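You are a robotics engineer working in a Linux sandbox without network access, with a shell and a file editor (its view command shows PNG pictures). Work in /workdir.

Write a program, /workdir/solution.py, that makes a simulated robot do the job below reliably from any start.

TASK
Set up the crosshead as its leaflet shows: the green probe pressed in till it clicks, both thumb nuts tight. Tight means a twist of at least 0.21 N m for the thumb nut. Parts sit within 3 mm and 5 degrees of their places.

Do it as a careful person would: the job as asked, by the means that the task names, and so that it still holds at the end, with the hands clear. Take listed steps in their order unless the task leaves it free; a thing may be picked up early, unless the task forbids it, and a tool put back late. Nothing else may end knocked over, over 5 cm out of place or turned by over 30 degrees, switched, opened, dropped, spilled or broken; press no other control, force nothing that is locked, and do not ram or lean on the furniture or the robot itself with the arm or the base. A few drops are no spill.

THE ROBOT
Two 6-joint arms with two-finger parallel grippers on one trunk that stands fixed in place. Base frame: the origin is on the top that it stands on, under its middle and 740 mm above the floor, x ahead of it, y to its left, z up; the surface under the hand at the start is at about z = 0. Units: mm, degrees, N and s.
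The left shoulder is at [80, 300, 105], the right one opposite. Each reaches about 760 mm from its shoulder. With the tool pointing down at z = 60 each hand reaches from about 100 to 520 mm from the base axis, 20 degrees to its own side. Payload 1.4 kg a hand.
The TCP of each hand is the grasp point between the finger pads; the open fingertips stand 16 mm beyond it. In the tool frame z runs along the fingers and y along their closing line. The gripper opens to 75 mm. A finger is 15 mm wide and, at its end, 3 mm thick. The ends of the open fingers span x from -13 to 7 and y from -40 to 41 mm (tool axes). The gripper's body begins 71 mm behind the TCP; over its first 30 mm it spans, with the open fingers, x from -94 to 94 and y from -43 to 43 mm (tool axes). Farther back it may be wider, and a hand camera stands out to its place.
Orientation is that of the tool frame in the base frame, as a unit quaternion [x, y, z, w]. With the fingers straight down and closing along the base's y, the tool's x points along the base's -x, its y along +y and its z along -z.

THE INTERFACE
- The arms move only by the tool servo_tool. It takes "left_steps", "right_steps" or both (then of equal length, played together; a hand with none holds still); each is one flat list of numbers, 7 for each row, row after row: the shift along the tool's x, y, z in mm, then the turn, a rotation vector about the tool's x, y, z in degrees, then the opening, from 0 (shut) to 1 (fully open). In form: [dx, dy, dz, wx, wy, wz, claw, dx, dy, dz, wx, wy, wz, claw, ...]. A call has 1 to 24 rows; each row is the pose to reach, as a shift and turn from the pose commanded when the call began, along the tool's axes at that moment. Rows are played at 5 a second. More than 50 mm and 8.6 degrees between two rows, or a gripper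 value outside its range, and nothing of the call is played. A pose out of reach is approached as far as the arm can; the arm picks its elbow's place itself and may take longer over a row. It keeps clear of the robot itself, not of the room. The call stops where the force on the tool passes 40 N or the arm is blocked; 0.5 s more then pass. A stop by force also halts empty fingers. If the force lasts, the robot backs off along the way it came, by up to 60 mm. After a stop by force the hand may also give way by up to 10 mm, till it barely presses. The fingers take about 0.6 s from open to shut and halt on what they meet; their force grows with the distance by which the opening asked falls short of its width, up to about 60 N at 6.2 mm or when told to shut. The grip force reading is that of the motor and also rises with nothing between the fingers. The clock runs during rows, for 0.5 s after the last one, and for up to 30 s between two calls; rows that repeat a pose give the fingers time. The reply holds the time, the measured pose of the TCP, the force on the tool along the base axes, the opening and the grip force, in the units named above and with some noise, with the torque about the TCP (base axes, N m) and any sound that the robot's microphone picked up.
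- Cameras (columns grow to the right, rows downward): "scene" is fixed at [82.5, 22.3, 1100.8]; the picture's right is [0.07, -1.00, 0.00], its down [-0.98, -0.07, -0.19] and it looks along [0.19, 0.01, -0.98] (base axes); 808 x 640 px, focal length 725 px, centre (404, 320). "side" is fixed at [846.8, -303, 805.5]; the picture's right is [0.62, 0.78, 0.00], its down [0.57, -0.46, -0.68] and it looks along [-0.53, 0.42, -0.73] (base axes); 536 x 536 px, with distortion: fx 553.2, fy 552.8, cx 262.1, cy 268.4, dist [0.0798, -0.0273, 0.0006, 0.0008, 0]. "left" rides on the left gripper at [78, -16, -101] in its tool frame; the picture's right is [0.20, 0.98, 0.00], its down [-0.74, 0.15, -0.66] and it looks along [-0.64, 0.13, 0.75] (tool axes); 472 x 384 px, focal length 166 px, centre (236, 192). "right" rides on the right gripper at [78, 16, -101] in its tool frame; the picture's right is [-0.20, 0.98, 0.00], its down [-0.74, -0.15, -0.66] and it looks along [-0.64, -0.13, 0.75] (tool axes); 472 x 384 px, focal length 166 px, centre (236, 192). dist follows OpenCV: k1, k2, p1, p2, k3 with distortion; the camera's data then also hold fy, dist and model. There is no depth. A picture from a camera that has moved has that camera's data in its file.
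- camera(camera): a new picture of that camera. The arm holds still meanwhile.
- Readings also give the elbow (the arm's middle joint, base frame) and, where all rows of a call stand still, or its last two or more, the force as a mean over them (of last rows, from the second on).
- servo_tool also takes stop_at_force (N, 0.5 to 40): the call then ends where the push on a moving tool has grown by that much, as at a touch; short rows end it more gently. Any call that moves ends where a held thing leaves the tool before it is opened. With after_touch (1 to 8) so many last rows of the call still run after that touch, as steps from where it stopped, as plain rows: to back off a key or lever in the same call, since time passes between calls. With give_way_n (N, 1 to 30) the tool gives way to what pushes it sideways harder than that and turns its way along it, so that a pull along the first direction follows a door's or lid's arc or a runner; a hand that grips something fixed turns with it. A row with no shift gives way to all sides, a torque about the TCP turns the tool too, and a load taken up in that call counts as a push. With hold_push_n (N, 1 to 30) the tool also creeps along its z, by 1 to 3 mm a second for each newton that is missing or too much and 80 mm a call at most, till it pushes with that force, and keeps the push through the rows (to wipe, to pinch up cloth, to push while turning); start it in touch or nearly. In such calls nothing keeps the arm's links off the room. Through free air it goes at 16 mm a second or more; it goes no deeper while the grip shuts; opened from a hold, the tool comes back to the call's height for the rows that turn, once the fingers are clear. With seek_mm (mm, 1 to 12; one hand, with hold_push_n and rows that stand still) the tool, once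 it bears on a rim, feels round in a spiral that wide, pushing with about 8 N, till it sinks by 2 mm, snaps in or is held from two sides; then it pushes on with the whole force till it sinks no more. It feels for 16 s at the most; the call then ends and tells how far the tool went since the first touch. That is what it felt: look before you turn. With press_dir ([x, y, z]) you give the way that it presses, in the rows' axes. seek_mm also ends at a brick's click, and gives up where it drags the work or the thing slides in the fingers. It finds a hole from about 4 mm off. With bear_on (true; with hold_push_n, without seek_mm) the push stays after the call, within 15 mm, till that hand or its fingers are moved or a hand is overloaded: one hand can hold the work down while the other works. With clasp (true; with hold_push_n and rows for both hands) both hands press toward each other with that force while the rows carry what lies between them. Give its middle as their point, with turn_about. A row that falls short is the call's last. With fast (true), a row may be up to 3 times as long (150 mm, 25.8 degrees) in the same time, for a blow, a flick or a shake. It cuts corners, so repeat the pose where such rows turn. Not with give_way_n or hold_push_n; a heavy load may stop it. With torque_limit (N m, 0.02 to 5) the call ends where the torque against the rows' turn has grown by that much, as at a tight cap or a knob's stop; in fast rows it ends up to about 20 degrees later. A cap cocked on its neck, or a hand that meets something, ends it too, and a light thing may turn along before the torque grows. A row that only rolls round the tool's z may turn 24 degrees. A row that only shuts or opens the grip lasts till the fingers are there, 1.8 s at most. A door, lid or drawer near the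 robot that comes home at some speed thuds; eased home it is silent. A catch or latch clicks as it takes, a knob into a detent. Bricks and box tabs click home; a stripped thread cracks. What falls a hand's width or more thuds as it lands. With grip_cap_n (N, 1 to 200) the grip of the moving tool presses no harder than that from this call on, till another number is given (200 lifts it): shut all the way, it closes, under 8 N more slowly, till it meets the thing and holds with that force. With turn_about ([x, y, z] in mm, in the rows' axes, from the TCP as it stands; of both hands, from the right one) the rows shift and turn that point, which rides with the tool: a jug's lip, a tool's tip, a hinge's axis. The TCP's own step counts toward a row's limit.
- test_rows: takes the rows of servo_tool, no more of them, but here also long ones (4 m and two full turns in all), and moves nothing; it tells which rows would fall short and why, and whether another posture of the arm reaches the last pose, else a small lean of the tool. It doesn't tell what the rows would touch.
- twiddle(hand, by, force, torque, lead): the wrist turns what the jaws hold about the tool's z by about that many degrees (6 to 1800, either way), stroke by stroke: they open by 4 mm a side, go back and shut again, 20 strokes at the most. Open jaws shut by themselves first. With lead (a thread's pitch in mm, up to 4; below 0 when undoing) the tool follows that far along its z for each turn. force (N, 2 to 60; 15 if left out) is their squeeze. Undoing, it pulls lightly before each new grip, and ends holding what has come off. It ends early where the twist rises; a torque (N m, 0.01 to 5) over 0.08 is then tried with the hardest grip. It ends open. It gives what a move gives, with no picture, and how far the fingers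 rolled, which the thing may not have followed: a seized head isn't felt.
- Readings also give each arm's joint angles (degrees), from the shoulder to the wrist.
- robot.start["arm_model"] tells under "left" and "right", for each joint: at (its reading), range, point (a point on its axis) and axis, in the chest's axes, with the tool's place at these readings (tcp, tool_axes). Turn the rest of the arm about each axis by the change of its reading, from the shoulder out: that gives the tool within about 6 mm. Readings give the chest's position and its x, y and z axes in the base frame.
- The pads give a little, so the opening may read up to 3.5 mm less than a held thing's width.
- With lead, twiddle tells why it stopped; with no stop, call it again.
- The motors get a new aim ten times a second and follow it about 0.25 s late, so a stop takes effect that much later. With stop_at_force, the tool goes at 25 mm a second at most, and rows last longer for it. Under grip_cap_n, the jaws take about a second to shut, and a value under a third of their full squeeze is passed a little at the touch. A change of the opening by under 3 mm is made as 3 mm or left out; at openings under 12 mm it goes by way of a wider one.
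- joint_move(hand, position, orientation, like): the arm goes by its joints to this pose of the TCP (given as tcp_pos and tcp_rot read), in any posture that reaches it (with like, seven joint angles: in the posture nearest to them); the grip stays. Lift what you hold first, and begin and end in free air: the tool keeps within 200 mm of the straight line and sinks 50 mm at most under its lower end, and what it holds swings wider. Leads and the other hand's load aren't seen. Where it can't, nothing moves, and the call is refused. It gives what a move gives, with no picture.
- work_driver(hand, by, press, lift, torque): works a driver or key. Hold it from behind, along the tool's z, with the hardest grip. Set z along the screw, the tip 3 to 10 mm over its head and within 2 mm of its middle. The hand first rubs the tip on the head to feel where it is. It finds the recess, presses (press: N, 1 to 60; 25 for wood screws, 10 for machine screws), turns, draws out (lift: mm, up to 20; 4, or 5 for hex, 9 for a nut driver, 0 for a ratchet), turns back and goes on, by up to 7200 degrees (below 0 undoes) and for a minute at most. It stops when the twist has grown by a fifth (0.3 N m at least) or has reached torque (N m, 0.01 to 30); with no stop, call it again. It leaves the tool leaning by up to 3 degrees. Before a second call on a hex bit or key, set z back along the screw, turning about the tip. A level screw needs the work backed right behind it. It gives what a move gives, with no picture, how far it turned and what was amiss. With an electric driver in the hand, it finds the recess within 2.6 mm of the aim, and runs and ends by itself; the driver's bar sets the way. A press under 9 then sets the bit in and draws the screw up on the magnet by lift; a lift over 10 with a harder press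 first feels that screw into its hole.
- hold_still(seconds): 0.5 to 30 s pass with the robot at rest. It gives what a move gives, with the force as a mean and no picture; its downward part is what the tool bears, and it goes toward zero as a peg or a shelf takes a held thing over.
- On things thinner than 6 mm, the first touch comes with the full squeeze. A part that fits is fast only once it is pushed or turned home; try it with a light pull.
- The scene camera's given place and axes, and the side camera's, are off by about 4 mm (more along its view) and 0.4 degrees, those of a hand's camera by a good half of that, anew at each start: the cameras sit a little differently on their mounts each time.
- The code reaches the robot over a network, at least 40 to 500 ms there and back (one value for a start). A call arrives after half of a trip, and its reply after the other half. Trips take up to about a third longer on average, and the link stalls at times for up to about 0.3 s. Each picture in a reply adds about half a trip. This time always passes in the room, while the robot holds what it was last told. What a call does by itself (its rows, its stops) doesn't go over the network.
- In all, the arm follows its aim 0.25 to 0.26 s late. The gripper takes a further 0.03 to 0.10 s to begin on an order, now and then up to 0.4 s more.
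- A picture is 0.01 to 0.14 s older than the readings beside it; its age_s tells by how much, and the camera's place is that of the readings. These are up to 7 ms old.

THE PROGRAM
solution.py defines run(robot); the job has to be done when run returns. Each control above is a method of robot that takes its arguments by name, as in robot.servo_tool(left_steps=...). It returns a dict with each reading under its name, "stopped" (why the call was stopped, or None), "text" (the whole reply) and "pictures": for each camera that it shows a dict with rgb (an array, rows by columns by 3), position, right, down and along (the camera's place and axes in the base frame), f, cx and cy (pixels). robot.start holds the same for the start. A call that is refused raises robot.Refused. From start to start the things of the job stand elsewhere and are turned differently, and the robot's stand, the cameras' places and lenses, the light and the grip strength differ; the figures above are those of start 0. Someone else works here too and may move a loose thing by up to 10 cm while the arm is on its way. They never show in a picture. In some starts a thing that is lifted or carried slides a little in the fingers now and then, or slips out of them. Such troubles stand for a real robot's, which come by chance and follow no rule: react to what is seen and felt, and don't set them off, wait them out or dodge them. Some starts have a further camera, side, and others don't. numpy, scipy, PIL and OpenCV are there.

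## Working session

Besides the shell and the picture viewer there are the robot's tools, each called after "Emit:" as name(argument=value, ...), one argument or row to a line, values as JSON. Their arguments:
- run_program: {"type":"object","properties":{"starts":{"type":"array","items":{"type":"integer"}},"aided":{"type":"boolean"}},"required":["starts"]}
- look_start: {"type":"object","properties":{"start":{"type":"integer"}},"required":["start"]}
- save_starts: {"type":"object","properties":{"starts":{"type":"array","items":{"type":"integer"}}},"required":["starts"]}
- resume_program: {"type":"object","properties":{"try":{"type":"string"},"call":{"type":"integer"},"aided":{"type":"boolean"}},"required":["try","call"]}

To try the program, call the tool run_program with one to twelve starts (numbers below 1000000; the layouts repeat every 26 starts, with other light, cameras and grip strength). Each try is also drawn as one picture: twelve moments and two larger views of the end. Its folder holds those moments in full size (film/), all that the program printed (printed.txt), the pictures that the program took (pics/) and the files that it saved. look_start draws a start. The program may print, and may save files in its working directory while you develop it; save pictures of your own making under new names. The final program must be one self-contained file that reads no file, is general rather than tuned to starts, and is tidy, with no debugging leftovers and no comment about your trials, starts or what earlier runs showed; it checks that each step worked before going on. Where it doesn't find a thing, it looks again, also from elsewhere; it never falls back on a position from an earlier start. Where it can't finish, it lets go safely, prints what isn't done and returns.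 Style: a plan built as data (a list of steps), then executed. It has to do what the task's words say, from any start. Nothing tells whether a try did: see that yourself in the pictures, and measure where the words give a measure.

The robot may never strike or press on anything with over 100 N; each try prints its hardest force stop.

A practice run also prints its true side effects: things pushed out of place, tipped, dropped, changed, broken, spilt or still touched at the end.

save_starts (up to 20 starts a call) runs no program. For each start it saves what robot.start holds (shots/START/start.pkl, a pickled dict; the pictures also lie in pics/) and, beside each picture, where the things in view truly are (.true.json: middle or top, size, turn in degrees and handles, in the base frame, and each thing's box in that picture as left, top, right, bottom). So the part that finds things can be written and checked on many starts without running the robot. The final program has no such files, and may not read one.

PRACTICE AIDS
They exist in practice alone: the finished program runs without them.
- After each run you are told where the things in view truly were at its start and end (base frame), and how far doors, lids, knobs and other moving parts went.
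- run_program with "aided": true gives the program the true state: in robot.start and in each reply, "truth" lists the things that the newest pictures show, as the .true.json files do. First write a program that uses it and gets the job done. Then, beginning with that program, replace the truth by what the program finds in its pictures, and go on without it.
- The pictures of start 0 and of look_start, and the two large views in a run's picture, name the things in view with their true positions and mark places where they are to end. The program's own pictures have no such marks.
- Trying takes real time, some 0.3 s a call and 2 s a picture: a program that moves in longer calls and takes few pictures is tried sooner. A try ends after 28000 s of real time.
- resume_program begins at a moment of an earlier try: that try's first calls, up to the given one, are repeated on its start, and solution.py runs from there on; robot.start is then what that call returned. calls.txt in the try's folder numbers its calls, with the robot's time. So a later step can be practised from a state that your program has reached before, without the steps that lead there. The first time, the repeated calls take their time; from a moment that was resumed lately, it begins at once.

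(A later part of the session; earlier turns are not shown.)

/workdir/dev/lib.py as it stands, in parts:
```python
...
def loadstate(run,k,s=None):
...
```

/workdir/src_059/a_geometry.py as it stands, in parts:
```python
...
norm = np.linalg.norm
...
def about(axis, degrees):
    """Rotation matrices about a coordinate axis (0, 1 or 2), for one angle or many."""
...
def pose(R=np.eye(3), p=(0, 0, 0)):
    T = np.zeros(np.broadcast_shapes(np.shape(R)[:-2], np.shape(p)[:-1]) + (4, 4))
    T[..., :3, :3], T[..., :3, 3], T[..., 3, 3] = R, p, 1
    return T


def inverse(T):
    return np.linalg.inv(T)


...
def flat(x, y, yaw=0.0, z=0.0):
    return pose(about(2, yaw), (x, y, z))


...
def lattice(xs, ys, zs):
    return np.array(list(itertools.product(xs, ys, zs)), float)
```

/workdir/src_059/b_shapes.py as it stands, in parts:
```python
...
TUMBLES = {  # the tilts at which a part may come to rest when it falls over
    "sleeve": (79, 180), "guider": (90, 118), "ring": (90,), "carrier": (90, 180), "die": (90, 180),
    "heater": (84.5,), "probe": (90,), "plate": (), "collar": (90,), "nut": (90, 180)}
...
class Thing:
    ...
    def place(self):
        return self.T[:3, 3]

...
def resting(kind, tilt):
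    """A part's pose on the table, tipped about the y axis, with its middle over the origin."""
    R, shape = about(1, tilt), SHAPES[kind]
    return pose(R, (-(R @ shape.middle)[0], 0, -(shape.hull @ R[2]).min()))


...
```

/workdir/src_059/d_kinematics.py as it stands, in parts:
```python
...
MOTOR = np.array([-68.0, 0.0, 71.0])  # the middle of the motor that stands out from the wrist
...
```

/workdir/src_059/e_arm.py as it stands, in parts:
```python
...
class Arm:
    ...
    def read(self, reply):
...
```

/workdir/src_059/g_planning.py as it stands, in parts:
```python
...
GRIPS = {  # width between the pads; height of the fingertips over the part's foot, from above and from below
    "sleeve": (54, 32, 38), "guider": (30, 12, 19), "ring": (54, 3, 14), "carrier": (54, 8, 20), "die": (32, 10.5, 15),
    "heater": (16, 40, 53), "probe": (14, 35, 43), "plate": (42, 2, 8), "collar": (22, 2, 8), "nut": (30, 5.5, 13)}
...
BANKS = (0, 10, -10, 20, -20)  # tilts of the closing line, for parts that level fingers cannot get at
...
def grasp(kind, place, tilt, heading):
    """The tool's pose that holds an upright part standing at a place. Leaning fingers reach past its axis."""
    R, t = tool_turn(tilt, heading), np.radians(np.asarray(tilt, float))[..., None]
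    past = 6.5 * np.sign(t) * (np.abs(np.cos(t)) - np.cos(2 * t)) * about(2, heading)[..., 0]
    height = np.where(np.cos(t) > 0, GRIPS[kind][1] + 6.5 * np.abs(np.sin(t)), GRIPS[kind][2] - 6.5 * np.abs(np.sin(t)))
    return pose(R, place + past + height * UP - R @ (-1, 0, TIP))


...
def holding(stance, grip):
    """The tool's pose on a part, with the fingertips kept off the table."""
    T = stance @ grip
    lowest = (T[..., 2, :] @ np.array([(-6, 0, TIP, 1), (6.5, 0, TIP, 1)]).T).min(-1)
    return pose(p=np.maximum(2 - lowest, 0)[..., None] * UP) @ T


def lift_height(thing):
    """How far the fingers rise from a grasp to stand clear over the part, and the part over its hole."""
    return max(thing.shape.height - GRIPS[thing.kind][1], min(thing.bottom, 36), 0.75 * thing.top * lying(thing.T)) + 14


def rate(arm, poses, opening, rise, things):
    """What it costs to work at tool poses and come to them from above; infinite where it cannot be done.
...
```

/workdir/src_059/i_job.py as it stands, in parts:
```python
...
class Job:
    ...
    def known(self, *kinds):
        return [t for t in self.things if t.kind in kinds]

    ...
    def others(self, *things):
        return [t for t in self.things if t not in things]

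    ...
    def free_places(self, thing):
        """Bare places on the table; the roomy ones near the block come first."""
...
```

```bash
cd /workdir; cat src/e_arm.py; grep -n "TUMBLES\|OVERTURNED\|def resting\|def lying\|def upside_down\|def on_its_side\|STANDING" -A3 src/b_shapes.py src/f_survey.py | head -120
```

```text
# ---------------------------------------------------------------- moving an arm

FRICTION_LAG = 0.2  # degrees by which a joint trails its command
STIFFNESS = np.radians([80, 80, 80, 10, 10, 10])  # N m for each degree between a joint and its command
MIDDLE = np.array([30.0, 5, 85, 70, 90, 0])
SAG = np.array([0, 0.015, 0.008, 0, -0.012, 0])  # share by which a joint truly turns more than its motor
MODEL_SPREAD = np.array([2.0] * 6 + [8, 8, 4, 0.7, 0.7, 1] + [0.25] * 3 + [0.005, 0.01, 0.01, 0.01, 0.01, 0.005])


class Trouble(Exception):
    """A step did not go as planned."""


@dataclass
class Sighting:
    """A thing's pose in the hand camera's frame, kept for calibrating the arm."""

    q: np.ndarray
    landmark: Thing
    seen: np.ndarray
    weight: np.ndarray


class Arm:
    """One arm. Postures are the motors' angles; poses are where the tool truly is."""

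    def __init__(self, robot, side, both):
        self.robot, self.side, self.both, self.chain = robot, side, both, Chain(robot.start, side)
        self.offsets, self.gains, self.stand, self.sightings = np.zeros(6), 1 + SAG, np.eye(4), []
        self.bias, self.strain = np.zeros(6), np.zeros(6)
        self.opening, self.held, self.grip, self.sounds = OPENING, None, None, set()
        self.failures = []
        self.read(robot.start)
        self.aim, self.guessing = self.q, False
        camera = camera_pose(robot.start["pictures"][side])
        self.mount = self.given_mount = inverse(self.pose) @ camera
        self.eye = carry(inverse(self.given), camera[:3, 3])

    def read(self, reply):
        self.reply = reply
        self.given = pose(Rotation.from_quat(reply[f"{self.side}_tcp_rot"]).as_matrix(), reply[f"{self.side}_tcp_pos"])
        q = np.array(reply[f"{self.side}_joint angles"])[MOVING_JOINTS]
        back = inverse(self.chain.forward(q))
        J = untwist(back @ self.chain.forward(q + 0.01 * np.eye(6))).T / 0.01
        self.q = q + np.linalg.solve(J.T @ J + np.eye(6), J.T @ untwist(back @ self.given))
        self.width = reply[f"{self.side}_width"]
        self.listen(reply)
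        self.force = np.array(reply.get(f"{self.side}_mean force", reply[f"{self.side}_contact_force"]))

    def listen(self, reply):
        self.sounds |= set(re.findall("[a-z]+", str(reply.get("heard", ""))))

    @property
    def pose(self):
        return self.forward(self.q)

    @property
    def foot(self):
        """The middle of the held part's underside."""
        return carry(self.pose, self.grip[:3, 3])

    @property
    def give(self):
        """By how many degrees the joints may yield to what the arm carries."""
        return 5.0 if self.held and self.held.shape.radius > 20 else 2.0

    @property
    def doubt(self):
        """The extra room that the arm needs while it is hardly calibrated."""
        return max(28 - 14 * len(self.sightings), 0)

    def joints(self, q):
        """The joints' true angles for the motors' angles."""
        return MIDDLE + (q - MIDDLE) * self.gains + self.offsets

    def forward(self, q):
        return self.stand @ self.chain.forward(self.joints(q))

    def posture(self, T):
        return MIDDLE + (self.chain.backward(inverse(self.stand) @ T) - self.offsets - MIDDLE) / self.gains

    def spheres(self, q, opening, load=None):
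        """Spheres round the forearm, the hand and points that it carries, for many postures."""
        _, elbow, wrist, motor, T = self.chain.links(self.joints(q))
        local = Jaws(opening).spheres(self.chain.sign)
        if load is not None:
            local = np.vstack([local, np.c_[load, np.zeros(len(load))]])
        hand = local[:, :3] @ np.swapaxes(T[..., :3, :3], -1, -2) + T[..., None, :3, 3]
        fore = elbow[..., None, :] + np.linspace(0, 1, 5)[:, None] * (wrist - elbow)[..., None, :]
        centres = carry(self.stand, np.concatenate([hand, fore, motor[..., None, :]], -2))
        radii = np.broadcast_to(np.r_[local[:, 3], [48] * 5, 43][:, None], centres.shape[:-1] + (1,))
        return np.concatenate([centres, radii], -1)

    def body(self, q):
        """The spheres of the arm with its fingers and its load as they are now."""
        if self.held:
            return self.spheres(q, self.width, carry(self.grip, self.held.shape.hull))
        return self.spheres(q, self.opening)

    def rows(self, aims):
        rows = untwist(inverse(self.chain.forward(self.aim)) @ self.chain.forward(aims))
        return {f"{self.side}_steps": np.c_[rows, np.full(len(rows), self.opening / OPENING)].ravel().tolist()}

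    def reaches(self, T):
        """Whether the robot lets the hand come down to a pose, with a little to spare."""
        inward = unit((self.chain.base - T[:3, 3]) * (1, 1, 0))
        q = self.posture(np.array([raised(T, 50), raised(T, 25), T, shifted(T, 7 * inward - 4 * UP)])) + self.bias
        if self.chain.self_gap(q).min() > 35:
            return True
        aims = np.vstack([np.linspace(self.aim, q[0], 12)[1:-1], q])
        return not np.isnan(aims).any() and "fall short" not in self.robot.test_rows(**self.rows(aims))["text"]

    def reachable(self, postures):
        if np.isnan(postures).any():
            raise Trouble(f"the {self.side} arm does not reach there")
        return postures

    def paced(self, aims, pace):
        """The postures, with more put between those that lie too far apart for one row."""
        aims = np.vstack([self.aim, aims])
        poses = self.chain.forward(aims)
        steps = untwist(inverse(poses[:-1]) @ poses[1:])
        counts = np.maximum(norm(steps[:, :3], axis=1) / 44, norm(steps[:, 3:], axis=1) / 8) // pace + 1
        return np.vstack([np.linspace(a, b, int(count) + 1)[1:] for a, b, count in zip(aims, aims[1:], counts)])

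    def play(self, aims, **options):
        """Commands the motors through postures; returns why the robot stopped, if it did."""
        aims = np.clip(self.reachable(aims), *(self.chain.range + [[0.3], [-0.3]]))
        aims = self.paced(aims, 3 if options.get("fast") else 1)
        for first in range(0, len(aims), 24):
            chunk = aims[first:first + 24]
            self.read(self.robot.servo_tool(**self.rows(chunk), **options))
            self.aim = chunk[-1]
            hindrances = [key for key in self.reply if "out of reach" in key or "leant on" in key]
            self.failures += [self.pose for key in hindrances if "leant on" in key]
            if stop := self.reply["stopped"] or ", ".join(hindrances):
                for arm in self.both if self.reply["stopped"] else [self]:
                    arm.aim, arm.strain, arm.guessing = arm.q + arm.bias, np.zeros(6), True
                if self.held and "left the tool" in stop:
                    kind, self.held = self.held.kind, None
                    raise Trouble(f"the {kind} slipped out of the fingers")
                return stop
        return None

    def anchor(self):
        """After a stop the command is only guessed; a move in joint space that goes nowhere makes it known again."""
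        if not self.guessing:
            return
        self.aim = self.q + self.bias
        T = self.chain.forward(self.aim)
        with contextlib.suppress(self.robot.Refused):
            self.read(self.robot.joint_move(
                hand=self.side, position=T[:3, 3].tolist(), like=np.insert(self.aim, 2, 0).tolist(),
                orientation=Rotation.from_matrix(T[:3, :3]).as_quat().tolist()))
            self.guessing = False
        dbg("anchored", self.guessing, self.q, self.aim)

    def follow(self, postures, free=True, **options):
        """Runs through postures, leading each joint by what friction and load hold it back."""
        aims = []
        for step, q in zip(np.diff([self.q, *self.reachable(postures)], axis=0), postures):
            self.strain = np.clip(self.strain + 0.7 * step, -FRICTION_LAG, FRICTION_LAG)
            aims.append(q + self.bias + self.strain)
        stop = self.play(aims, **options)
        if free and not stop and not self.guessing and self.chain.slack(aims[-1]) > 0.5:
            self.bias = np.clip(self.bias + 0.6 * (postures[-1] - self.q), -self.give, self.give)
        return stop

    def sweep(self, waypoints):
        """Moves smoothly through postures in free air."""
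        self.anchor()
        corners, bias = np.array([self.q, *waypoints]), self.bias
        fine = np.vstack([np.linspace(a, b, 40, endpoint=False) for a, b in zip(corners, corners[1:])] + [corners[-1]])
        poses = self.chain.forward(fine)
        steps = untwist(inverse(poses[:-1]) @ poses[1:])
        rows = np.r_[0, np.cumsum(np.maximum(norm(steps[:, :3], axis=1) / 36, norm(steps[:, 3:], axis=1) / 7.5))]
        ticks = np.arange(1, int(rows[-1]) + 4)
        speeds = np.minimum(np.minimum(ticks / 2, ticks[::-1] / 3), 1)
        marks = np.cumsum(speeds) / speeds.sum() * rows[-1]
        stop = self.follow(np.array([np.interp(marks, rows, joint) for joint in fine.T]).T)
        dbg("swept", self.side, self.q, self.aim - self.q, self.pose[:3, 3] - self.forward(corners[-1])[:3, 3], self.held is not None)
        lag = corners[-1] - self.q
        if np.abs(lag).max() > (2 if stop else 2 + self.give):
            self.bias, self.guessing, low, high = bias, True, self.chain.low, self.chain.high
            stalled = (np.abs(lag) > 4) & ((np.abs(lag) > 3).sum() == 1)
            self.chain.high = np.where(stalled & (lag > 0) & (self.q > high - 16), np.minimum(self.q, high), high)
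            self.chain.low = np.where(stalled & (lag < 0) & (self.q < low + 16), np.maximum(self.q, low), low)
            raise Trouble(f"the {self.side} arm fell short: {stop or 'it was held back'}")

    def line(self, T, step=10.0, rest=0, **options):
        """Moves the tool straight to a pose, by `step` mm a row."""
        start = self.pose
        d = untwist(inverse(start) @ T)
        count = int(max(norm(d[:3]) / step, norm(d[3:]) / 5)) + 1
        poses = np.array([between(start, T, min(k / count, 1)) for k in range(1, count + 1 + rest)])
        return self.follow(self.posture(poses), **options)

    def withdraw(self, height):
        """Raises the fingertips straight up, leaning the hand outward as far as the joints need it."""
        tip = carry(self.pose, TIP * UP)
        across = unit(np.cross(tip - self.chain.base, UP))
        leans = Rotation.from_rotvec(np.arange(0, 31, 2.0)[:, None] * across, degrees=True).as_matrix()
        poses = np.array([raised(turned(self.pose, R, tip), height) for R in leans])
        able = self.chain.slack(self.posture(poses)) > min(2.5, self.chain.slack(self.q) - 0.5)
        if able.any():
            self.line(poses[able.argmax()], 8)
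        elif height > 12:
            self.withdraw(height - 10)

    def settle(self, T, point=(0, 0, TIP), tolerance=0.8):
        """Repeats a move until a point of the tool lies about where the pose puts it."""
        bias = self.bias
        for tries_left in range(4, -1, -1):
            miss = norm((carry(self.pose, point) - carry(T, point)) * (1, 1, 0.6))
            if miss < (tolerance * (1.6 - 0.15 * tries_left) if tries_left else 3.5):
                return
            if not tries_left or self.line(T):
                break
        self.bias, self.guessing = bias, True
        raise Trouble(f"the {self.side} hand was held back")

    def levers(self, point):
        """How a point that rides with the tool moves (m) and turns (rad) with each joint (rad)."""
        moved = self.forward(self.q + 0.01 * np.eye(6)) @ inverse(self.pose)
        turns = Rotation.from_matrix(moved[:, :3, :3]).as_rotvec()
        return np.c_[((moved @ np.r_[point, 1])[:, :3] - point) / 1000, turns] / np.radians(0.01)

    def bear(self, point, down=0.0, torque=0.0, rows=3):
        """Bears down on a point and twists clockwise about it, and lets go of all other strain."""
        aim = self.q + self.bias + self.levers(point) @ (0, 0, -down, 0, 0, -torque) / STIFFNESS
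        self.strain = np.zeros(6)
        return self.play(np.linspace(self.aim, aim, max(rows, int(np.abs(aim - self.aim).max() / 2)) + 1)[1:])

    def load(self, point):
        """The force (N) and torque (N m) that the tool puts on a point, by how far the joints are held back."""
        weights = 1 / (STIFFNESS * FRICTION_LAG)
        A = np.vstack([weights[:, None] * self.levers(point), np.diag([0.1, 0.1, 0.05, 3, 3, 0.5])])
        return np.linalg.lstsq(A, np.r_[(self.aim - self.q - self.bias) / FRICTION_LAG, np.zeros(6)], rcond=None)[0]

    def set_opening(self, opening, **options):
        self.opening = float(np.clip(opening, 0, OPENING))
        self.play([self.aim], **options)

    def look(self):
        """A view from the hand's camera, taken anew if the arm had not yet come to rest."""
        for _ in range(3):
            reply = self.robot.camera(camera=self.side)
            picture = reply["pictures"][self.side]
            self.listen(reply)
            if norm(carry(self.given, self.eye) - picture["position"]) < 2.5:
                break
            dbg("unsteady", carry(self.given, self.eye) - picture["position"])
            self.read(self.robot.hold_still(seconds=0.5))
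        else:
            self.eye = carry(inverse(self.given), picture["position"])
        return View(picture, self.pose @ self.mount, [(Jaws(self.width), self.pose)])

    def find_mount(self, view):
        """Places the camera on the hand by where the fingertips show in its picture."""
        view.T, hiders, view.hiders = self.given_mount, view.hiders, []
        guesses = pose(p=np.array(list(itertools.product(range(-7, 8), range(-6, 7), (-4, 0, 4))), float))
        fit = search_shape(view, Fingertips(self.width), np.eye(4), np.array([3, 3, 3, 0, 0, 0]), guesses)
        if fit.agreement > 0.85:
            self.mount = self.given_mount = inverse(fit.T) @ self.given_mount
        view.T, view.hiders = self.pose @ self.mount, hiders
        return fit.agreement > 0.85

    def calibrate(self, view, landmark, fit):
        """Fits the joints' offsets and the arm's stand to all that its camera has seen."""
        eye = carry(inverse(fit.pivot), view.T[:3, 3])
        doubt = np.linalg.inv(fit.information + 1e-3 * np.eye(6))
        doubt += np.diag([0.3] * 3 + [0.2 if landmark.kind == "block" else 30] * 3) ** 2
        doubt[:3, :3] += np.outer(eye, eye) * (0.2 / landmark.shape.radius) ** 2
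        weight = np.linalg.cholesky(np.linalg.inv(doubt)).T
        self.sightings.append(Sighting(self.q, landmark, inverse(view.T) @ fit.pivot, weight))

        marks = list(dict.fromkeys(s.landmark for s in self.sightings))
        index = [marks.index(s.landmark) for s in self.sightings]
        q, seen, weights = (np.array([getattr(s, k) for s in self.sightings]) for k in ("q", "seen", "weight"))
        places = np.array([s.landmark.T for s in self.sightings])
        play = np.array([(0.01,) * 3 if m.kind == "block" else (8, 8, 0.5) for m in marks])
        foot = pose(p=self.chain.base)

        def errors(x):
            offsets, stand, lean, gains, moves = np.split(x * np.r_[MODEL_SPREAD, play.ravel()], (6, 12, 15, 21))
            self.offsets, self.gains = offsets, 1 + SAG + gains
            self.stand, self.mount = foot @ twist(stand) @ inverse(foot), twist([0, 0, 0, *lean]) @ self.given_mount
            misses = untwist(inverse(self.forward(q) @ self.mount @ seen) @ pose(p=moves.reshape(-1, 3)[index]) @ places)
            misses = (weights @ misses[..., None])[..., 0]
            return np.r_[(misses / (1 + (misses ** 2).sum(1, keepdims=True) / 25) ** 0.25).ravel(), x]

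        errors(least_squares(errors, np.zeros(len(MODEL_SPREAD) + play.size), method="lm", xtol=1e-4).x)
        view.T, view.hiders = self.pose @ self.mount, [(Jaws(self.width), self.pose)]
        if len(self.sightings) == 6:
            low, high = self.chain.range + [[-2], [2]] - self.offsets
            self.chain.low, self.chain.high = np.maximum(self.chain.low, low), np.minimum(self.chain.high, high)
src/b_shapes.py:126:TUMBLES = {  # the tilts at which a part may come to rest when it falls over
src/b_shapes.py-127-    "sleeve": (79, 180), "guider": (90, 118), "ring": (90,), "carrier": (90, 180), "die": (90, 180),
src/b_shapes.py-128-    "heater": (84.5,), "probe": (90,), "plate": (), "collar": (90,), "nut": (90, 180)}
src/b_shapes.py:129:OVERTURNED = {  # the edges by which parts are known when they stand upside down
src/b_shapes.py-130-    "sleeve": replace(SHAPES["sleeve"], under=[(0.3, 20), (30.4, 26.8), (1, 3.5)]),
src/b_shapes.py-131-    "carrier": replace(SHAPES["carrier"], rims=[(0, 0, 5.5, 26.5, 0)], flanks=(), under=[(2, 14.3), (0.2, 11.1)]),
src/b_shapes.py-132-    "die": replace(SHAPES["die"], bores=[(0, 0, -1, 8, 8)], rims=(), under=[(0.6, 15.9), (0, 7.9)]),
--
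src/b_shapes.py:169:    return (OVERTURNED if upside_down(T) else SHAPES)[kind]
src/b_shapes.py-170-
src/b_shapes.py-171-
src/b_shapes.py:172:def resting(kind, tilt):
src/b_shapes.py-173-    """A part's pose on the table, tipped about the y axis, with its middle over the origin."""
src/b_shapes.py-174-    R, shape = about(1, tilt), SHAPES[kind]
src/b_shapes.py-175-    return pose(R, (-(R @ shape.middle)[0], 0, -(shape.hull @ R[2]).min()))
--
src/f_survey.py:5:STANDING, LEANING = np.eye(4), pose(about(1, 36))
src/f_survey.py-6-
src/f_survey.py-7-
src/f_survey.py-8-def ramp(x, low, high):
--
src/f_survey.py:54:    rest: np.ndarray = field(default_factory=lambda: STANDING)
src/f_survey.py-55-    yaws: tuple = (0,)
src/f_survey.py-56-    stride: float = 1.2
src/f_survey.py-57-
--
src/f_survey.py:79:         resting("heater", *TUMBLES["heater"]), range(0, 360, 8), 2),
src/f_survey.py-80-]
src/f_survey.py-81-
src/f_survey.py-82-
--
src/f_survey.py:98:FALLEN_LOOKS = [fallen_look(kind, tilt) for kind, tilts in TUMBLES.items() for tilt in tilts if kind != "heater"]
src/f_survey.py-99-BLOCK_LOOK = Look("block", [("steel", lattice((-52, -27, 27, 52), (-52, -25, 25, 52), [TOP]), 1),
src/f_survey.py-100-                            ("blue", border(10, 67, 79), 0.5), ("table", border(10, 100, 94), 0.8),
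src/f_survey.py-101-                            ("face", border(TOP, 54, 54), 1)], yaws=range(0, 180, 5), stride=4)
```

```bash
cd /workdir; cat src/d_kinematics.py; grep -n "hold \|TROUBLE\|set down\|examined\|rake" runs/060_start225/log.txt | cut -c1-220 | head -90
```

```text
# ---------------------------------------------------------------- the arm's build

SHOULDER_OUT, UPPER_ARM, FOREARM, WRIST = 20.0, 264.0, np.array([-60.0, 0.0, 245.0]), 74.0
HAND = np.array([44.05, 0.0, 166.3])
MOTOR = np.array([-68.0, 0.0, 71.0])  # the middle of the motor that stands out from the wrist
OPENING = 75.0
MOVING_JOINTS = [0, 1, 3, 4, 5, 6]


class Chain:
    """Forward and inverse kinematics of one arm, for one posture or many."""

    def __init__(self, start, side):
        model = start["arm_model"][side]
        self.sign = float(np.sign(model["axis"][0][2]))
        self.base = np.round([*model["point"][0][:2], start["chest position"][2]])
        self.range = np.array(model["range"])[MOVING_JOINTS].T
        self.low, self.high = self.range.copy()  # as far as plans may go

    def links(self, q):
        """The points of the shoulder, the elbow, the wrist and its motor, and the tool's pose."""
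        q = np.moveaxis(np.asarray(q, float), -1, 0)
        turn = about(2, self.sign * q[0])
        shoulder = self.base + SHOULDER_OUT * turn[..., 0]
        elbow = shoulder + UPPER_ARM * (turn @ about(1, q[1]))[..., 2]
        wrist = elbow + turn @ about(1, q[1] + q[2]) @ FOREARM
        pitched = turn @ about(1, q[1] + q[2] + q[3])
        R = pitched @ about(0, self.sign * (q[4] - 90)) @ about(2, self.sign * q[5])
        return shoulder, elbow, wrist, wrist + pitched @ MOTOR, pose(R, wrist + WRIST * pitched[..., 2] + R @ HAND)

    def forward(self, q):
        return self.links(q)[-1]

    def backward(self, T):
        """The joint angles for a tool pose; NaN where the arm is too short."""
        R = T[..., :3, :3]
        x, y, z = np.moveaxis(T[..., :3, 3] - R @ HAND - self.base, -1, 0)
        turn = np.degrees(np.arctan2(y, x))
        M = about(2, -turn) @ R
        yaw = np.degrees(np.arcsin(np.clip(-M[..., 1, 2], -1, 1)))
        pitch = (np.degrees(np.arctan2(M[..., 0, 2], M[..., 2, 2])) + 45) % 360 - 45
        rest = about(0, -yaw) @ about(1, -pitch) @ M
        roll = np.degrees(np.arctan2(rest[..., 1, 0], rest[..., 0, 0]))
        out = np.hypot(x, y) - SHOULDER_OUT - WRIST * np.sin(np.radians(pitch))
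        up = z - WRIST * np.cos(np.radians(pitch))
        fore = norm(FOREARM)
        cosine = (out ** 2 + up ** 2 - UPPER_ARM ** 2 - fore ** 2) / (2 * UPPER_ARM * fore)
        bend = np.arccos(np.where(np.abs(cosine) < 1, cosine, np.nan))
        lean = np.degrees(np.arctan2(out, up) - np.arctan2(fore * np.sin(bend), UPPER_ARM + fore * np.cos(bend)))
        elbow = np.degrees(bend + np.arctan2(-FOREARM[0], FOREARM[2]))
        return np.stack([self.sign * turn, lean, elbow, pitch - lean - elbow,
                         90 + self.sign * yaw, self.sign * roll], -1)

    def slack(self, q):
        """Degrees left to the nearest end of a joint's range or to a straight elbow."""
        room = np.minimum(np.minimum(q - self.low, self.high - q).min(-1), (q[..., 2] - 16) / 3)
        return np.where(np.isnan(room), -90.0, room)

    def self_gap(self, q):
        """Roughly how far the hand keeps from where the robot would halt it for its own or the parked arm."""
        shoulder, elbow, wrist, _, T = self.links(q)
        neighbour = self.base[:2] * (1, -1)
        gaps = [norm(wrist[..., :2] - neighbour, axis=-1) - 130]
        for x, y, z, radius in ((80, 18 * self.sign, -138, 41), (-34, 0, -82, 97)):
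            centre = (T @ (x, y, z, 1))[..., :3]
            gaps += [to_segment(centre, shoulder, elbow) - radius - 35,
                     to_segment(centre, self.base * (1, 1, 0), self.base) - radius - 33,
                     norm(centre[..., :2], axis=-1) - radius, norm(centre[..., :2] - neighbour, axis=-1) - radius - 50]
        return np.min(gaps, 0)


TIP = 16.0
FINGER = np.array([(-66, -94, 13, 38), (-52, -94, 12, 30), (-40, -62, 11, 22), (-20, -38, 9, 14),
                   (0, -20, 7.5, 7.5), (TIP, -6, 6.5, 3)])  # z, back edge, front edge, thickness
FINGER_EDGES = [((5.6, 2.7, 16), (6.1, 7.4, -12), 12), ((-5.2, 0, 16), (-19.2, 0, 0), 8),
                ((-19.2, 0, 0), (-26.9, 0, -12), 5), ((5.6, 0, 16), (5.6, 2.7, 16), 2), ((5.6, 0, 16), (-5.2, 0, 16), 4)]


class Jaws:
    """The palm and the fingers at some opening, as a shape in the tool's frame."""

    middle, reach = np.array([-35.0, 0.0, -45.0]), 110.0

    def __init__(self, opening):
        self.half = opening / 2

    @staticmethod
    def profile(z):
        return [np.interp(z, FINGER[:, 0], FINGER[:, k]) for k in (1, 2, 3)]

    def distance(self, points):
        x, y, z = np.moveaxis(points, -1, 0)
        back, front, thickness = self.profile(z)
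        out = np.abs(y) - self.half
        across = np.where(z < FINGER[0, 0], np.abs(y) - 45, np.maximum(-out, out - thickness))
        return np.maximum.reduce([0.75 * (back - x), x - front, across, z - TIP, -100 - z])

    def spheres(self, camera_side):
        """Spheres (x, y, z, r) that hold the whole hand with its camera."""
        found = [(x, y, -86, 25) for x in (-76, -42, -8) for y in (-27, 0, 27)]
        found += [(6, y, -76, 12) for y in (-30, -10, 10, 30)]
        found += [(-44, 0, -120, 38), (-44, 0, -160, 42), (74, 16 * camera_side, -105, 28)]
        found += [(x, 0.2 * x * camera_side, -114, 12) for x in (12, 30, 48)]
        for z in (14.5, 11, 6, 0, -7, -15, -25, -37, -51):
            back, front, thickness = self.profile(z)
            r = thickness / 2
            found += [(x, side * (self.half + r), z, r + (14.5 - z) / 20)
                      for x in np.linspace(back + r, front - r, 5) for side in (1, -1)]
        return np.array(found, float)


class Fingertips(Jaws):
    """The fingers' outline near their ends, as the hand's camera sees it."""

    def distance(self, points):
        return np.full(points.shape[:-1], 1e3)

    def edges(self, eye):
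        points, tangents = [], []
        for (a, b, count), side in itertools.product(FINGER_EDGES, (1, -1)):
            a, b = (np.add((a, b), (0, self.half, 0)) * (1, side, 1))
            points.append(a + (np.arange(count)[:, None] + 0.5) / count * (b - a))
            tangents += [unit(b - a)] * count
        return np.vstack(points), np.array(tangents), np.zeros(len(tangents))


def tool_turn(tilt, heading):
    """The tool's axes with a level closing line, the fingers leaning by `tilt` toward `heading`."""
    return about(2, heading) @ about(1, 180 - np.asarray(tilt, float))
57:39 t81 hold sleeve left 3.75 tilt 30 [ 1.51  0.   34.75] 20 bank -0.00
67:52 t95 set down [160. 150.   0.] 0.00 [5.39]
72:64 t112 hold sleeve left 5.27 tilt 10 [-0.69  0.   32.96] -40 -90 bank 0.00
83:75 t126 TROUBLE the sleeve slipped out of the fingers
91:85 t154 examined sleeve (0.35, [126.0, 196.0, 0.0], 0) (0.41, [122.0, 181.0, 21.0], 57) (0.73, [134.0, 193.0, 40.0], 0)
93:87 t158 examined sleeve (0.3, [135.0, 200.0, 0.0], 0) (0.42, [121.0, 205.0, 21.0], -35) (0.68, [134.0, 193.0, 40.0], 0)
94:88 t158 hold sleeve left 5.81 tilt 155 [ 2.62  0.   34.83] -40 bank 0.00
106:105 t173 set down [190. 390.  40.] 180.00 [99 99 99 99 99 99 99 99 99 99 99 99 99 99 99 99 99 99 99 99 99 99 99 99 99 99 99 99 99]
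110:116 t200 hold sleeve left 3.49 tilt 152 [ 2.92  0.   34.54] -240 bank -0.00
120:135 t215 set down [190. 390.  40.] 180.00 [99 99 99 99 99 99 99 99 99 99 99 99 99 99 99 99 99 99 99 99 99 99 99 99 99 99]
123:146 t242 hold sleeve left 3.50 tilt 152 [ 2.92  0.   34.54] -240 bank -0.00
133:165 t257 set down [190. 390.  40.] 180.00 [99 99 99 99 99 99 99 99 99 99 99 99 99 99 99 99 99 99 99 99 99 99 99 99 99 99]
136:176 t285 hold sleeve left 3.50 tilt 152 [ 2.92  0.   34.54] -240 bank -0.00
146:195 t301 set down [190. 390.  40.] 180.00 [99 99 99 99 99 99 99 99 99 99 99 99 99 99 99 99 99 99 99 99 99 99 99 99 99 99]
149:206 t328 hold sleeve left 3.51 tilt 152 [ 2.92  0.   34.54] -240 bank -0.00
159:224 t343 set down [190. 390.  40.] 180.00 [99 99 99 99 99 99 99 99 99 99 99 99 99 99 99 99 99 99 99 99 99 99 99 99 99 99]
162:236 t372 hold sleeve left 3.51 tilt 152 [ 2.92  0.   34.54] -240 bank -0.00
172:255 t387 set down [190. 390.  40.] 180.00 [99 99 99 99 99 99 99 99 99 99 99 99 99 99 99 99 99 99 99 99 99 99 99 99 99 99]
175:266 t414 hold sleeve left 3.51 tilt 152 [ 2.92  0.   34.54] -240 bank -0.00
185:284 t429 set down [190. 390.  40.] 180.00 [99 99 99 99 99 99 99 99 99 99 99 99 99 99 99 99 99 99 99 99 99 99 99 99 99 99]
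188:295 t457 hold sleeve left 3.51 tilt 152 [ 2.92  0.   34.54] -240 bank -0.00
198:314 t472 set down [190. 390.  40.] 180.00 [99 99 99 99 99 99 99 99 99 99 99 99 99 99 99 99 99 99 99 99 99 99 99 99 99 99]
201:324 t499 hold sleeve left 3.52 tilt 152 [ 2.92  0.   34.54] -240 bank -0.00
211:343 t514 set down [190. 390.  40.] 180.00 [99 99 99 99 99 99 99 99 99 99 99 99 99 99 99 99 99 99 99 99 99 99 99 99]
214:353 t540 TROUBLE no way to bring the sleeve to its seat
220:361 t564 examined sleeve (0.31, [190.0, 382.0, 0.0], 0) (0.45, [177.0, 390.0, 21.0], -16) (0.7, [194.0, 390.0, 40.0], 0)
222:363 t567 examined sleeve (0.32, [186.0, 395.0, 0.0], 0) (0.44, [193.0, 408.0, 21.0], -95) (0.67, [194.0, 391.0, 40.0], 0)
223:364 t567 hold sleeve left 3.51 tilt 152 [ 2.92  0.   34.54] -240 bank -0.00
233:378 t583 set down [430. 480.  40.] 100.00 [99 99 99 99 99 99 99 99 99 99 99 99 99 99 99 99 99 99 99 99 99 99 99 99 99 99]
236:389 t612 hold sleeve left 3.70 tilt 152 [ 2.92  0.   34.54] -80 bank 0.00
246:404 t626 set down [160. 150.  40.] 40.00 [99 99 99 99 99 99 99 99 99 99 99 99 99 99 99 99 99 99 99 99 99 99 99 99 99 99 99 99 99]
249:414 t654 hold sleeve left 3.01 tilt 148 [ 3.58  0.   33.97] -130 bank -0.03
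262:427 t667 set down [160. 150.  40.] 40.00 [99 99 99 99 99 99 99 99 99 99 99 99 99 99 99 99 99 99 99 99 99 99 99 99 99 99 99 99]
265:437 t692 hold sleeve left 3.43 tilt 152 [ 2.92  0.   34.54] -130 bank -0.00
274:450 t704 set down [160. 150.  40.] 60.00 [99 99 99 99 99 99 99 99 99 99 99 99 99 99 99 99 99 99 99 99 99 99 99 99 99 99 99 99]
278:461 t729 hold sleeve left 3.43 tilt 152 [ 2.92  0.   34.54] -130 bank 0.00
286:474 t741 set down [160. 150.  40.] 60.00 [99 99 99 99 99 99 99 99 99 99 99 99 99 99 99 99 99 99 99 99 99 99 99 99 99 99 99]
291:485 t765 hold sleeve left 3.50 tilt 152 [ 2.92  0.   34.54] -120 bank 0.00
302:498 t778 set down [160. 150.  40.] 60.00 [99 99 99 99 99 99 99 99 99 99 99 99 99 99 99 99 99 99 99 99 99 99 99 99 99 99 99 99]
305:508 t801 hold sleeve left 3.43 tilt 152 [ 2.92  0.   34.54] -130 bank 0.00
313:519 t812 set down [160. 150.  40.] 60.00 [99 99 99 99 99 99 99 99 99 99 99 99 99 99 99 99 99 99 99 99 99 99 99 99 99 99 99]
318:529 t836 hold sleeve left 3.43 tilt 152 [ 2.92  0.   34.54] -130 bank 0.00
326:541 t847 set down [160. 150.  40.] 60.00 [99 99 99 99 99 99 99 99 99 99 99 99 99 99 99 99 99 99 99 99 99 99 99 99 99 99 99 99]
331:551 t870 hold sleeve left 3.43 tilt 152 [ 2.92  0.   34.54] -130 bank 0.00
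338:563 t882 set down [160. 150.  40.] 60.00 [99 99 99 99 99 99 99 99 99 99 99 99 99 99 99 99 99 99 99 99 99 99 99 99 99 99 99 99]
343:573 t906 TROUBLE no way to bring the sleeve to its seat
352:587 t948 examined sleeve (0.39, [152.0, 150.0, 0.0], 0) (0.48, [149.0, 136.0, 21.0], 50) (0.73, [161.0, 147.0, 40.0], 0)
354:589 t952 examined sleeve (0.26, [164.0, 154.0, 0.0], 0) (0.41, [178.0, 146.0, 21.0], 162) (0.7, [161.0, 147.0, 40.0], 0)
355:589 t952 hold sleeve left 4.06 tilt 152 [ 2.92  0.   34.54] -70 bank 0.00
365:605 t965 set down [190. 390.  40.] -140.00 [99 99 99 99 99 99 99 99 99 99 99 99 99 99 99 99 99 99 99 99 99 99 99 99 99 99 99 99]
368:615 t991 hold sleeve left 3.53 tilt 152 [ 2.92  0.   34.54] -240 bank -0.00
378:631 t1005 set down [190. 390.  40.] -140.00 [99 99 99 99 99 99 99 99 99 99 99 99 99 99 99 99 99 99 99 99 99 99 99 99]
381:643 t1030 hold sleeve left 3.53 tilt 152 [ 2.92  0.   34.54] -240 bank -0.00
391:661 t1044 set down [190. 390.  40.] -140.00 [99 99 99 99 99 99 99 99 99 99 99 99 99 99 99 99 99 99 99 99 99 99 99 99 99]
394:671 t1068 hold sleeve left 3.53 tilt 152 [ 2.92  0.   34.54] -240 bank -0.00
404:685 t1083 set down [190. 390.  40.] -140.00 [99 99 99 99 99 99 99 99 99 99 99 99 99 99 99 99 99 99 99 99 99 99 99 99 99 99 99 99 99 99]
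407:697 t1109 hold sleeve left 3.53 tilt 152 [ 2.92  0.   34.54] -240 bank -0.00
417:713 t1123 set down [190. 390.  40.] -140.00 [99 99 99 99 99 99 99 99 99 99 99 99 99 99 99 99 99 99 99 99 99 99 99 99 99 99 99 99 99]
420:724 t1149 hold sleeve left 3.53 tilt 152 [ 2.92  0.   34.54] -240 bank -0.00
430:739 t1164 set down [190. 390.  40.] -140.00 [99 99 99 99 99 99 99 99 99 99 99 99 99 99 99 99 99 99 99 99 99 99 99 99 99 99 99 99 99]
433:750 t1188 hold sleeve left 3.53 tilt 152 [ 2.92  0.   34.54] -240 bank -0.00
443:768 t1203 set down [190. 390.  40.] -140.00 [99 99 99 99 99 99 99 99 99 99 99 99 99 99 99 99 99 99 99 99 99 99 99 99 99]
446:779 t1227 hold sleeve left 3.54 tilt 152 [ 2.92  0.   34.54] -240 bank -0.00
456:798 t1243 set down [190. 390.  40.] -140.00 [99 99 99 99 99 99 99 99 99 99 99 99 99 99 99 99 99 99 99 99 99 99 99 99 99 99 99 99]
459:810 t1269 hold sleeve left 3.54 tilt 152 [ 2.92  0.   34.54] -240 bank -0.00
469:826 t1283 set down [190. 390.  40.] -140.00 [99 99 99 99 99 99 99 99 99 99 99 99 99 99 99 99 99 99 99 99 99 99 99 99 99 99 99 99 99]
471:827 t1297 TROUBLE the sleeve slipped out of the fingers
479:837 t1321 examined sleeve (0.38, [184.0, 389.0, 0.0], 0) (0.45, [170.0, 398.0, 21.0], -11) (0.73, [187.0, 399.0, 40.0], 0)
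481:839 t1325 examined sleeve (0.27, [180.0, 403.0, 0.0], 0) (0.41, [219.0, 428.0, 21.0], -143) (0.65, [187.0, 400.0, 40.0], 0)
482:840 t1325 hold sleeve left 3.53 tilt 152 [ 2.92  0.   34.54] -230 bank -0.00
492:854 t1342 set down [160. 150.  40.] 120.00 [99 99 99 99 99 99 99 99 99 99 99 99 99 99 99 99 99 99 99 99 99 99 99 99 99 99]
495:867 t1372 hold sleeve left 4.02 tilt 152 [ 2.92  0.   34.54] -70 bank 0.00
505:881 t1384 set down [160. 150.  40.] 100.00 [99 99 99 99 99 99 99 99 99 99 99 99 99 99 99 99 99 99 99 99 99 99 99 99 99 99 99 99]
508:890 t1406 hold sleeve right 1.57 tilt -125 [-5.38  0.   33.49] -260 bank 0.00
522:909 t1434 set down [160. 150.  40.] -140.00 [99 99 99 99 99 99 99 99 99 99 99 99 99 99 99 99 99 99 99 99 99 99 99 99 99 99 99 99 99 99]
525:921 t1459 hold sleeve left 4.11 tilt 152 [ 2.92  0.   34.54] -60 bank 0.00
537:940 t1488 set down [160. 150.  40.] 120.00 [99 99 99 99 99 99 99 99 99 99 99 99 99 99 99 99 99 99 99 99 99 99 99 99 99 99 99]
540:949 t1507 hold sleeve left 4.07 tilt 152 [ 2.92  0.   34.54] -70 bank 0.00
550:962 t1520 set down [160. 150.  40.] 120.00 [99 99 99 99 99 99 99 99 99 99 99 99 99 99 99 99 99 99 99 99 99 99 99 99 99 99 99 99 99]
553:974 t1543 hold sleeve left 4.07 tilt 152 [ 2.92  0.   34.54] -70 bank 0.00
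563:989 t1557 set down [160. 150.  40.] 120.00 [99 99 99 99 99 99 99 99 99 99 99 99 99 99 99 99 99 99 99 99 99 99 99 99 99 99 99 99]
566:998 t1578 hold sleeve left 4.08 tilt 152 [ 2.92  0.   34.54] -70 bank 0.00
576:1013 t1592 set down [160. 150.  40.] 120.00 [99 99 99 99 99 99 99 99 99 99 99 99 99 99 99 99 99 99 99 99 99 99 99 99 99 99 99]
579:1022 t1613 hold sleeve left 4.08 tilt 152 [ 2.92  0.   34.54] -70 bank 0.00
590:1037 t1627 set down [160. 150.  40.] 120.00 [99 99 99 99 99 99 99 99 99 99 99 99 99 99 99 99 99 99 99 99 99 99 99 99 99 99 99 99 99]
593:1048 t1649 hold sleeve left 4.08 tilt 152 [ 2.92  0.   34.54] -70 bank 0.00
603:1064 t1664 set down [160. 150.  40.] 120.00 [99 99 99 99 99 99 99 99 99 99 99 99 99 99 99 99 99 99 99 99 99 99 99 99 99 99 99 99]
606:1075 t1686 TROUBLE no way to bring the sleeve to its seat
612:1083 t1713 examined sleeve (0.31, [156.0, 155.0, 0.0], 0) (0.42, [170.0, 163.0, 21.0], -135) (0.63, [160.0, 148.0, 40.0], 0)
614:1085 t1716 examined sleeve (0.4, [167.0, 155.0, 0.0], 0) (0.47, [178.0, 146.0, 21.0], 161) (0.72, [161.0, 148.0, 40.0], 0)
```

```bash
cd /workdir; ls runs/060_start225 | head -30; sed -n 126,189p src/b_shapes.py; cat > dev/t90.py <<'E'
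exec(open('/workdir/dev/lib.py').read())
job=loadstate('060_start225',4) if os.path.exists('/workdir/runs/060_start225/state_4.pkl') else None
print([(t.kind,t.place.round()) for t in job.things])
for kind in ('sleeve','carrier','die','nut'):
  thing=job.known(kind)[0]
  places=job.free_places(thing)
  print(kind,len(places))
  for motor in ((-68,0,71.),(0,0,40.)):
    MOTOR[:]=motor
    for arm in job.arms[:1]:
      P=places[norm(places-arm.chain.base,axis=1)<690][:60]
      out=[]
      for tilt in np.r_[130:166:5,-140:-109:5]:
        T=resting(kind,180)
        g=grasp(kind,np.zeros(3),float(tilt),0)
        tool=holding(T,g); grip=inverse(tool)@T
        banked = lattice(BANKS[:3], BANKS, [0])
        sides = [resting(kind, TUMBLES[kind][0]) @ flat(0, 0, yaw) for yaw in (0, 180)]
        res=[]
        for leans in (0*banked[:1],banked):
            rests = (pose(about(2, np.arange(0, 360, 20.0)))[:, None] @ sides).reshape(-1, 1, 4, 4)
            ways = rests @ pose(Rotation.from_rotvec(leans, degrees=True).as_matrix())
            stands = pose(p=P[:, None, None]) @ ways
            thing.T=T
            costs = rate(arm, stands @ inverse(grip), GRIPS[kind][0] + 8, lift_height(thing), job.others(thing))
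            res.append((round(float(costs.min()),1),int(np.isfinite(costs).sum())))
        out.append((int(tilt),res))
      print(motor,arm.side,*out,sep='\n   ')
E
python dev/t90.py
```

```text
calls.txt
f001.jpg
f002.jpg
f003.jpg
f004.jpg
f005.jpg
f006.jpg
f007.jpg
f008.jpg
f009.jpg
f010.jpg
f011.jpg
f012.jpg
f013.jpg
f014.jpg
f015.jpg
f016.jpg
f017.jpg
f018.jpg
f019.jpg
f020.jpg
f021.jpg
f022.jpg
f023.jpg
f024.jpg
f025.jpg
f026.jpg
f027.jpg
f028.jpg
f029.jpg
TUMBLES = {  # the tilts at which a part may come to rest when it falls over
    "sleeve": (79, 180), "guider": (90, 118), "ring": (90,), "carrier": (90, 180), "die": (90, 180),
    "heater": (84.5,), "probe": (90,), "plate": (), "collar": (90,), "nut": (90, 180)}
OVERTURNED = {  # the edges by which parts are known when they stand upside down
    "sleeve": replace(SHAPES["sleeve"], under=[(0.3, 20), (30.4, 26.8), (1, 3.5)]),
    "carrier": replace(SHAPES["carrier"], rims=[(0, 0, 5.5, 26.5, 0)], flanks=(), under=[(2, 14.3), (0.2, 11.1)]),
    "die": replace(SHAPES["die"], bores=[(0, 0, -1, 8, 8)], rims=(), under=[(0.6, 15.9), (0, 7.9)]),
    "nut": turned_shape([(0, 4, 8, 8), (4, 5.6, 8, 14.9), (5.6, 14, 15, 15)], [(-1, 15, 4)], [(5.6, 14.9)],
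                        under=[(0, 3.7)], spacing=3)}

RACK = Shape(boxes=[(0, 0, 0, 46, 20, 108)])
POST = turned_shape([(0, 45, 50, 50), (45, 1000, 30, 30)])
ARM_BASE = turned_shape([(0, 135, 45, 45)])
LEAFLET = Shape(boxes=[(2, 0, 0, 328, 2, 210), (70, 0, 0, 220, 70, 200)])


@dataclass(eq=False)
class Thing:
    kind: str
    shape: Shape
    T: np.ndarray
    fixed: bool = False
    trust: float = 1.0  # how sure it is that the thing is there

    @property
    def place(self):
        return self.T[:3, 3]

    @property
    def bottom(self):
        return carry(self.T, self.shape.hull)[:, 2].min()

    @property
    def top(self):
        return carry(self.T, self.shape.hull)[:, 2].max()

    @property
    def centre(self):
        """The point of the table under its middle."""
        return carry(self.T, self.shape.middle) * (1, 1, 0)


def shape_of(kind, T):
    return (OVERTURNED if upside_down(T) else SHAPES)[kind]


def resting(kind, tilt):
    """A part's pose on the table, tipped about the y axis, with its middle over the origin."""
    R, shape = about(1, tilt), SHAPES[kind]
    return pose(R, (-(R @ shape.middle)[0], 0, -(shape.hull @ R[2]).min()))


def distance(points, things):
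    return np.min([thing.shape.distance(carry(inverse(thing.T), points)) for thing in things], 0)


def clearance(spheres, things):
    """For each set of spheres (x, y, z, r) the least gap to the table and the things, 40 at most."""
    centres, radii = spheres[..., :3].reshape(-1, 3), spheres[..., 3].ravel()
    gap = np.minimum(centres[:, 2] - radii, 40)
    for thing in things:
        near = norm(centres - carry(thing.T, thing.shape.middle), axis=1) < thing.shape.reach + radii + 40
        gap[near] = np.minimum(gap[near], thing.shape.distance(carry(inverse(thing.T), centres[near])) - radii[near])
    return gap.reshape(spheres.shape[:-1]).min(-1)
[('post', array([0., 0., 0.])), ('base', array([ 60., 300.,   0.])), ('base', array([  60., -300.,    0.])), ('block', array([328., 224.,  -0.])), ('rack', array([475.,   4.,   0.])), ('leaflet', array([569., 268.,   0.])), ('heater', array([ 308., -171.,    0.])), ('heater', array([521., 120.,   0.])), ('heater', array([363.,  74.,   0.])), ('heater', array([359.,  15.,   0.])), ('carrier', array([297., 535.,   0.])), ('guider', array([514., 336.,  -0.])), ('sleeve', array([564., 526.,   0.])), ('die', array([176., 258.,   0.])), ('nut', array([306.,  64.,   0.])), ('nut', array([207.,  52.,  -0.])), ('collar', array([622., -40.,   0.])), ('plate', array([494., 231.,  -0.])), ('collar', array([421.,  97.,   0.])), ('ring', array([343., 369.,  -0.])), ('probe', array([472.,  94.,  22.]))]Traceback (most recent call last):
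  File "/workdir/dev/t90.py", line 6, in <module>
    places=job.free_places(thing)
  File "/workdir/src/i_job.py", line 405, in free_places
    view, bare = self.table
    ^^^^^^^^^^
TypeError: cannot unpack non-iterable NoneType object
```

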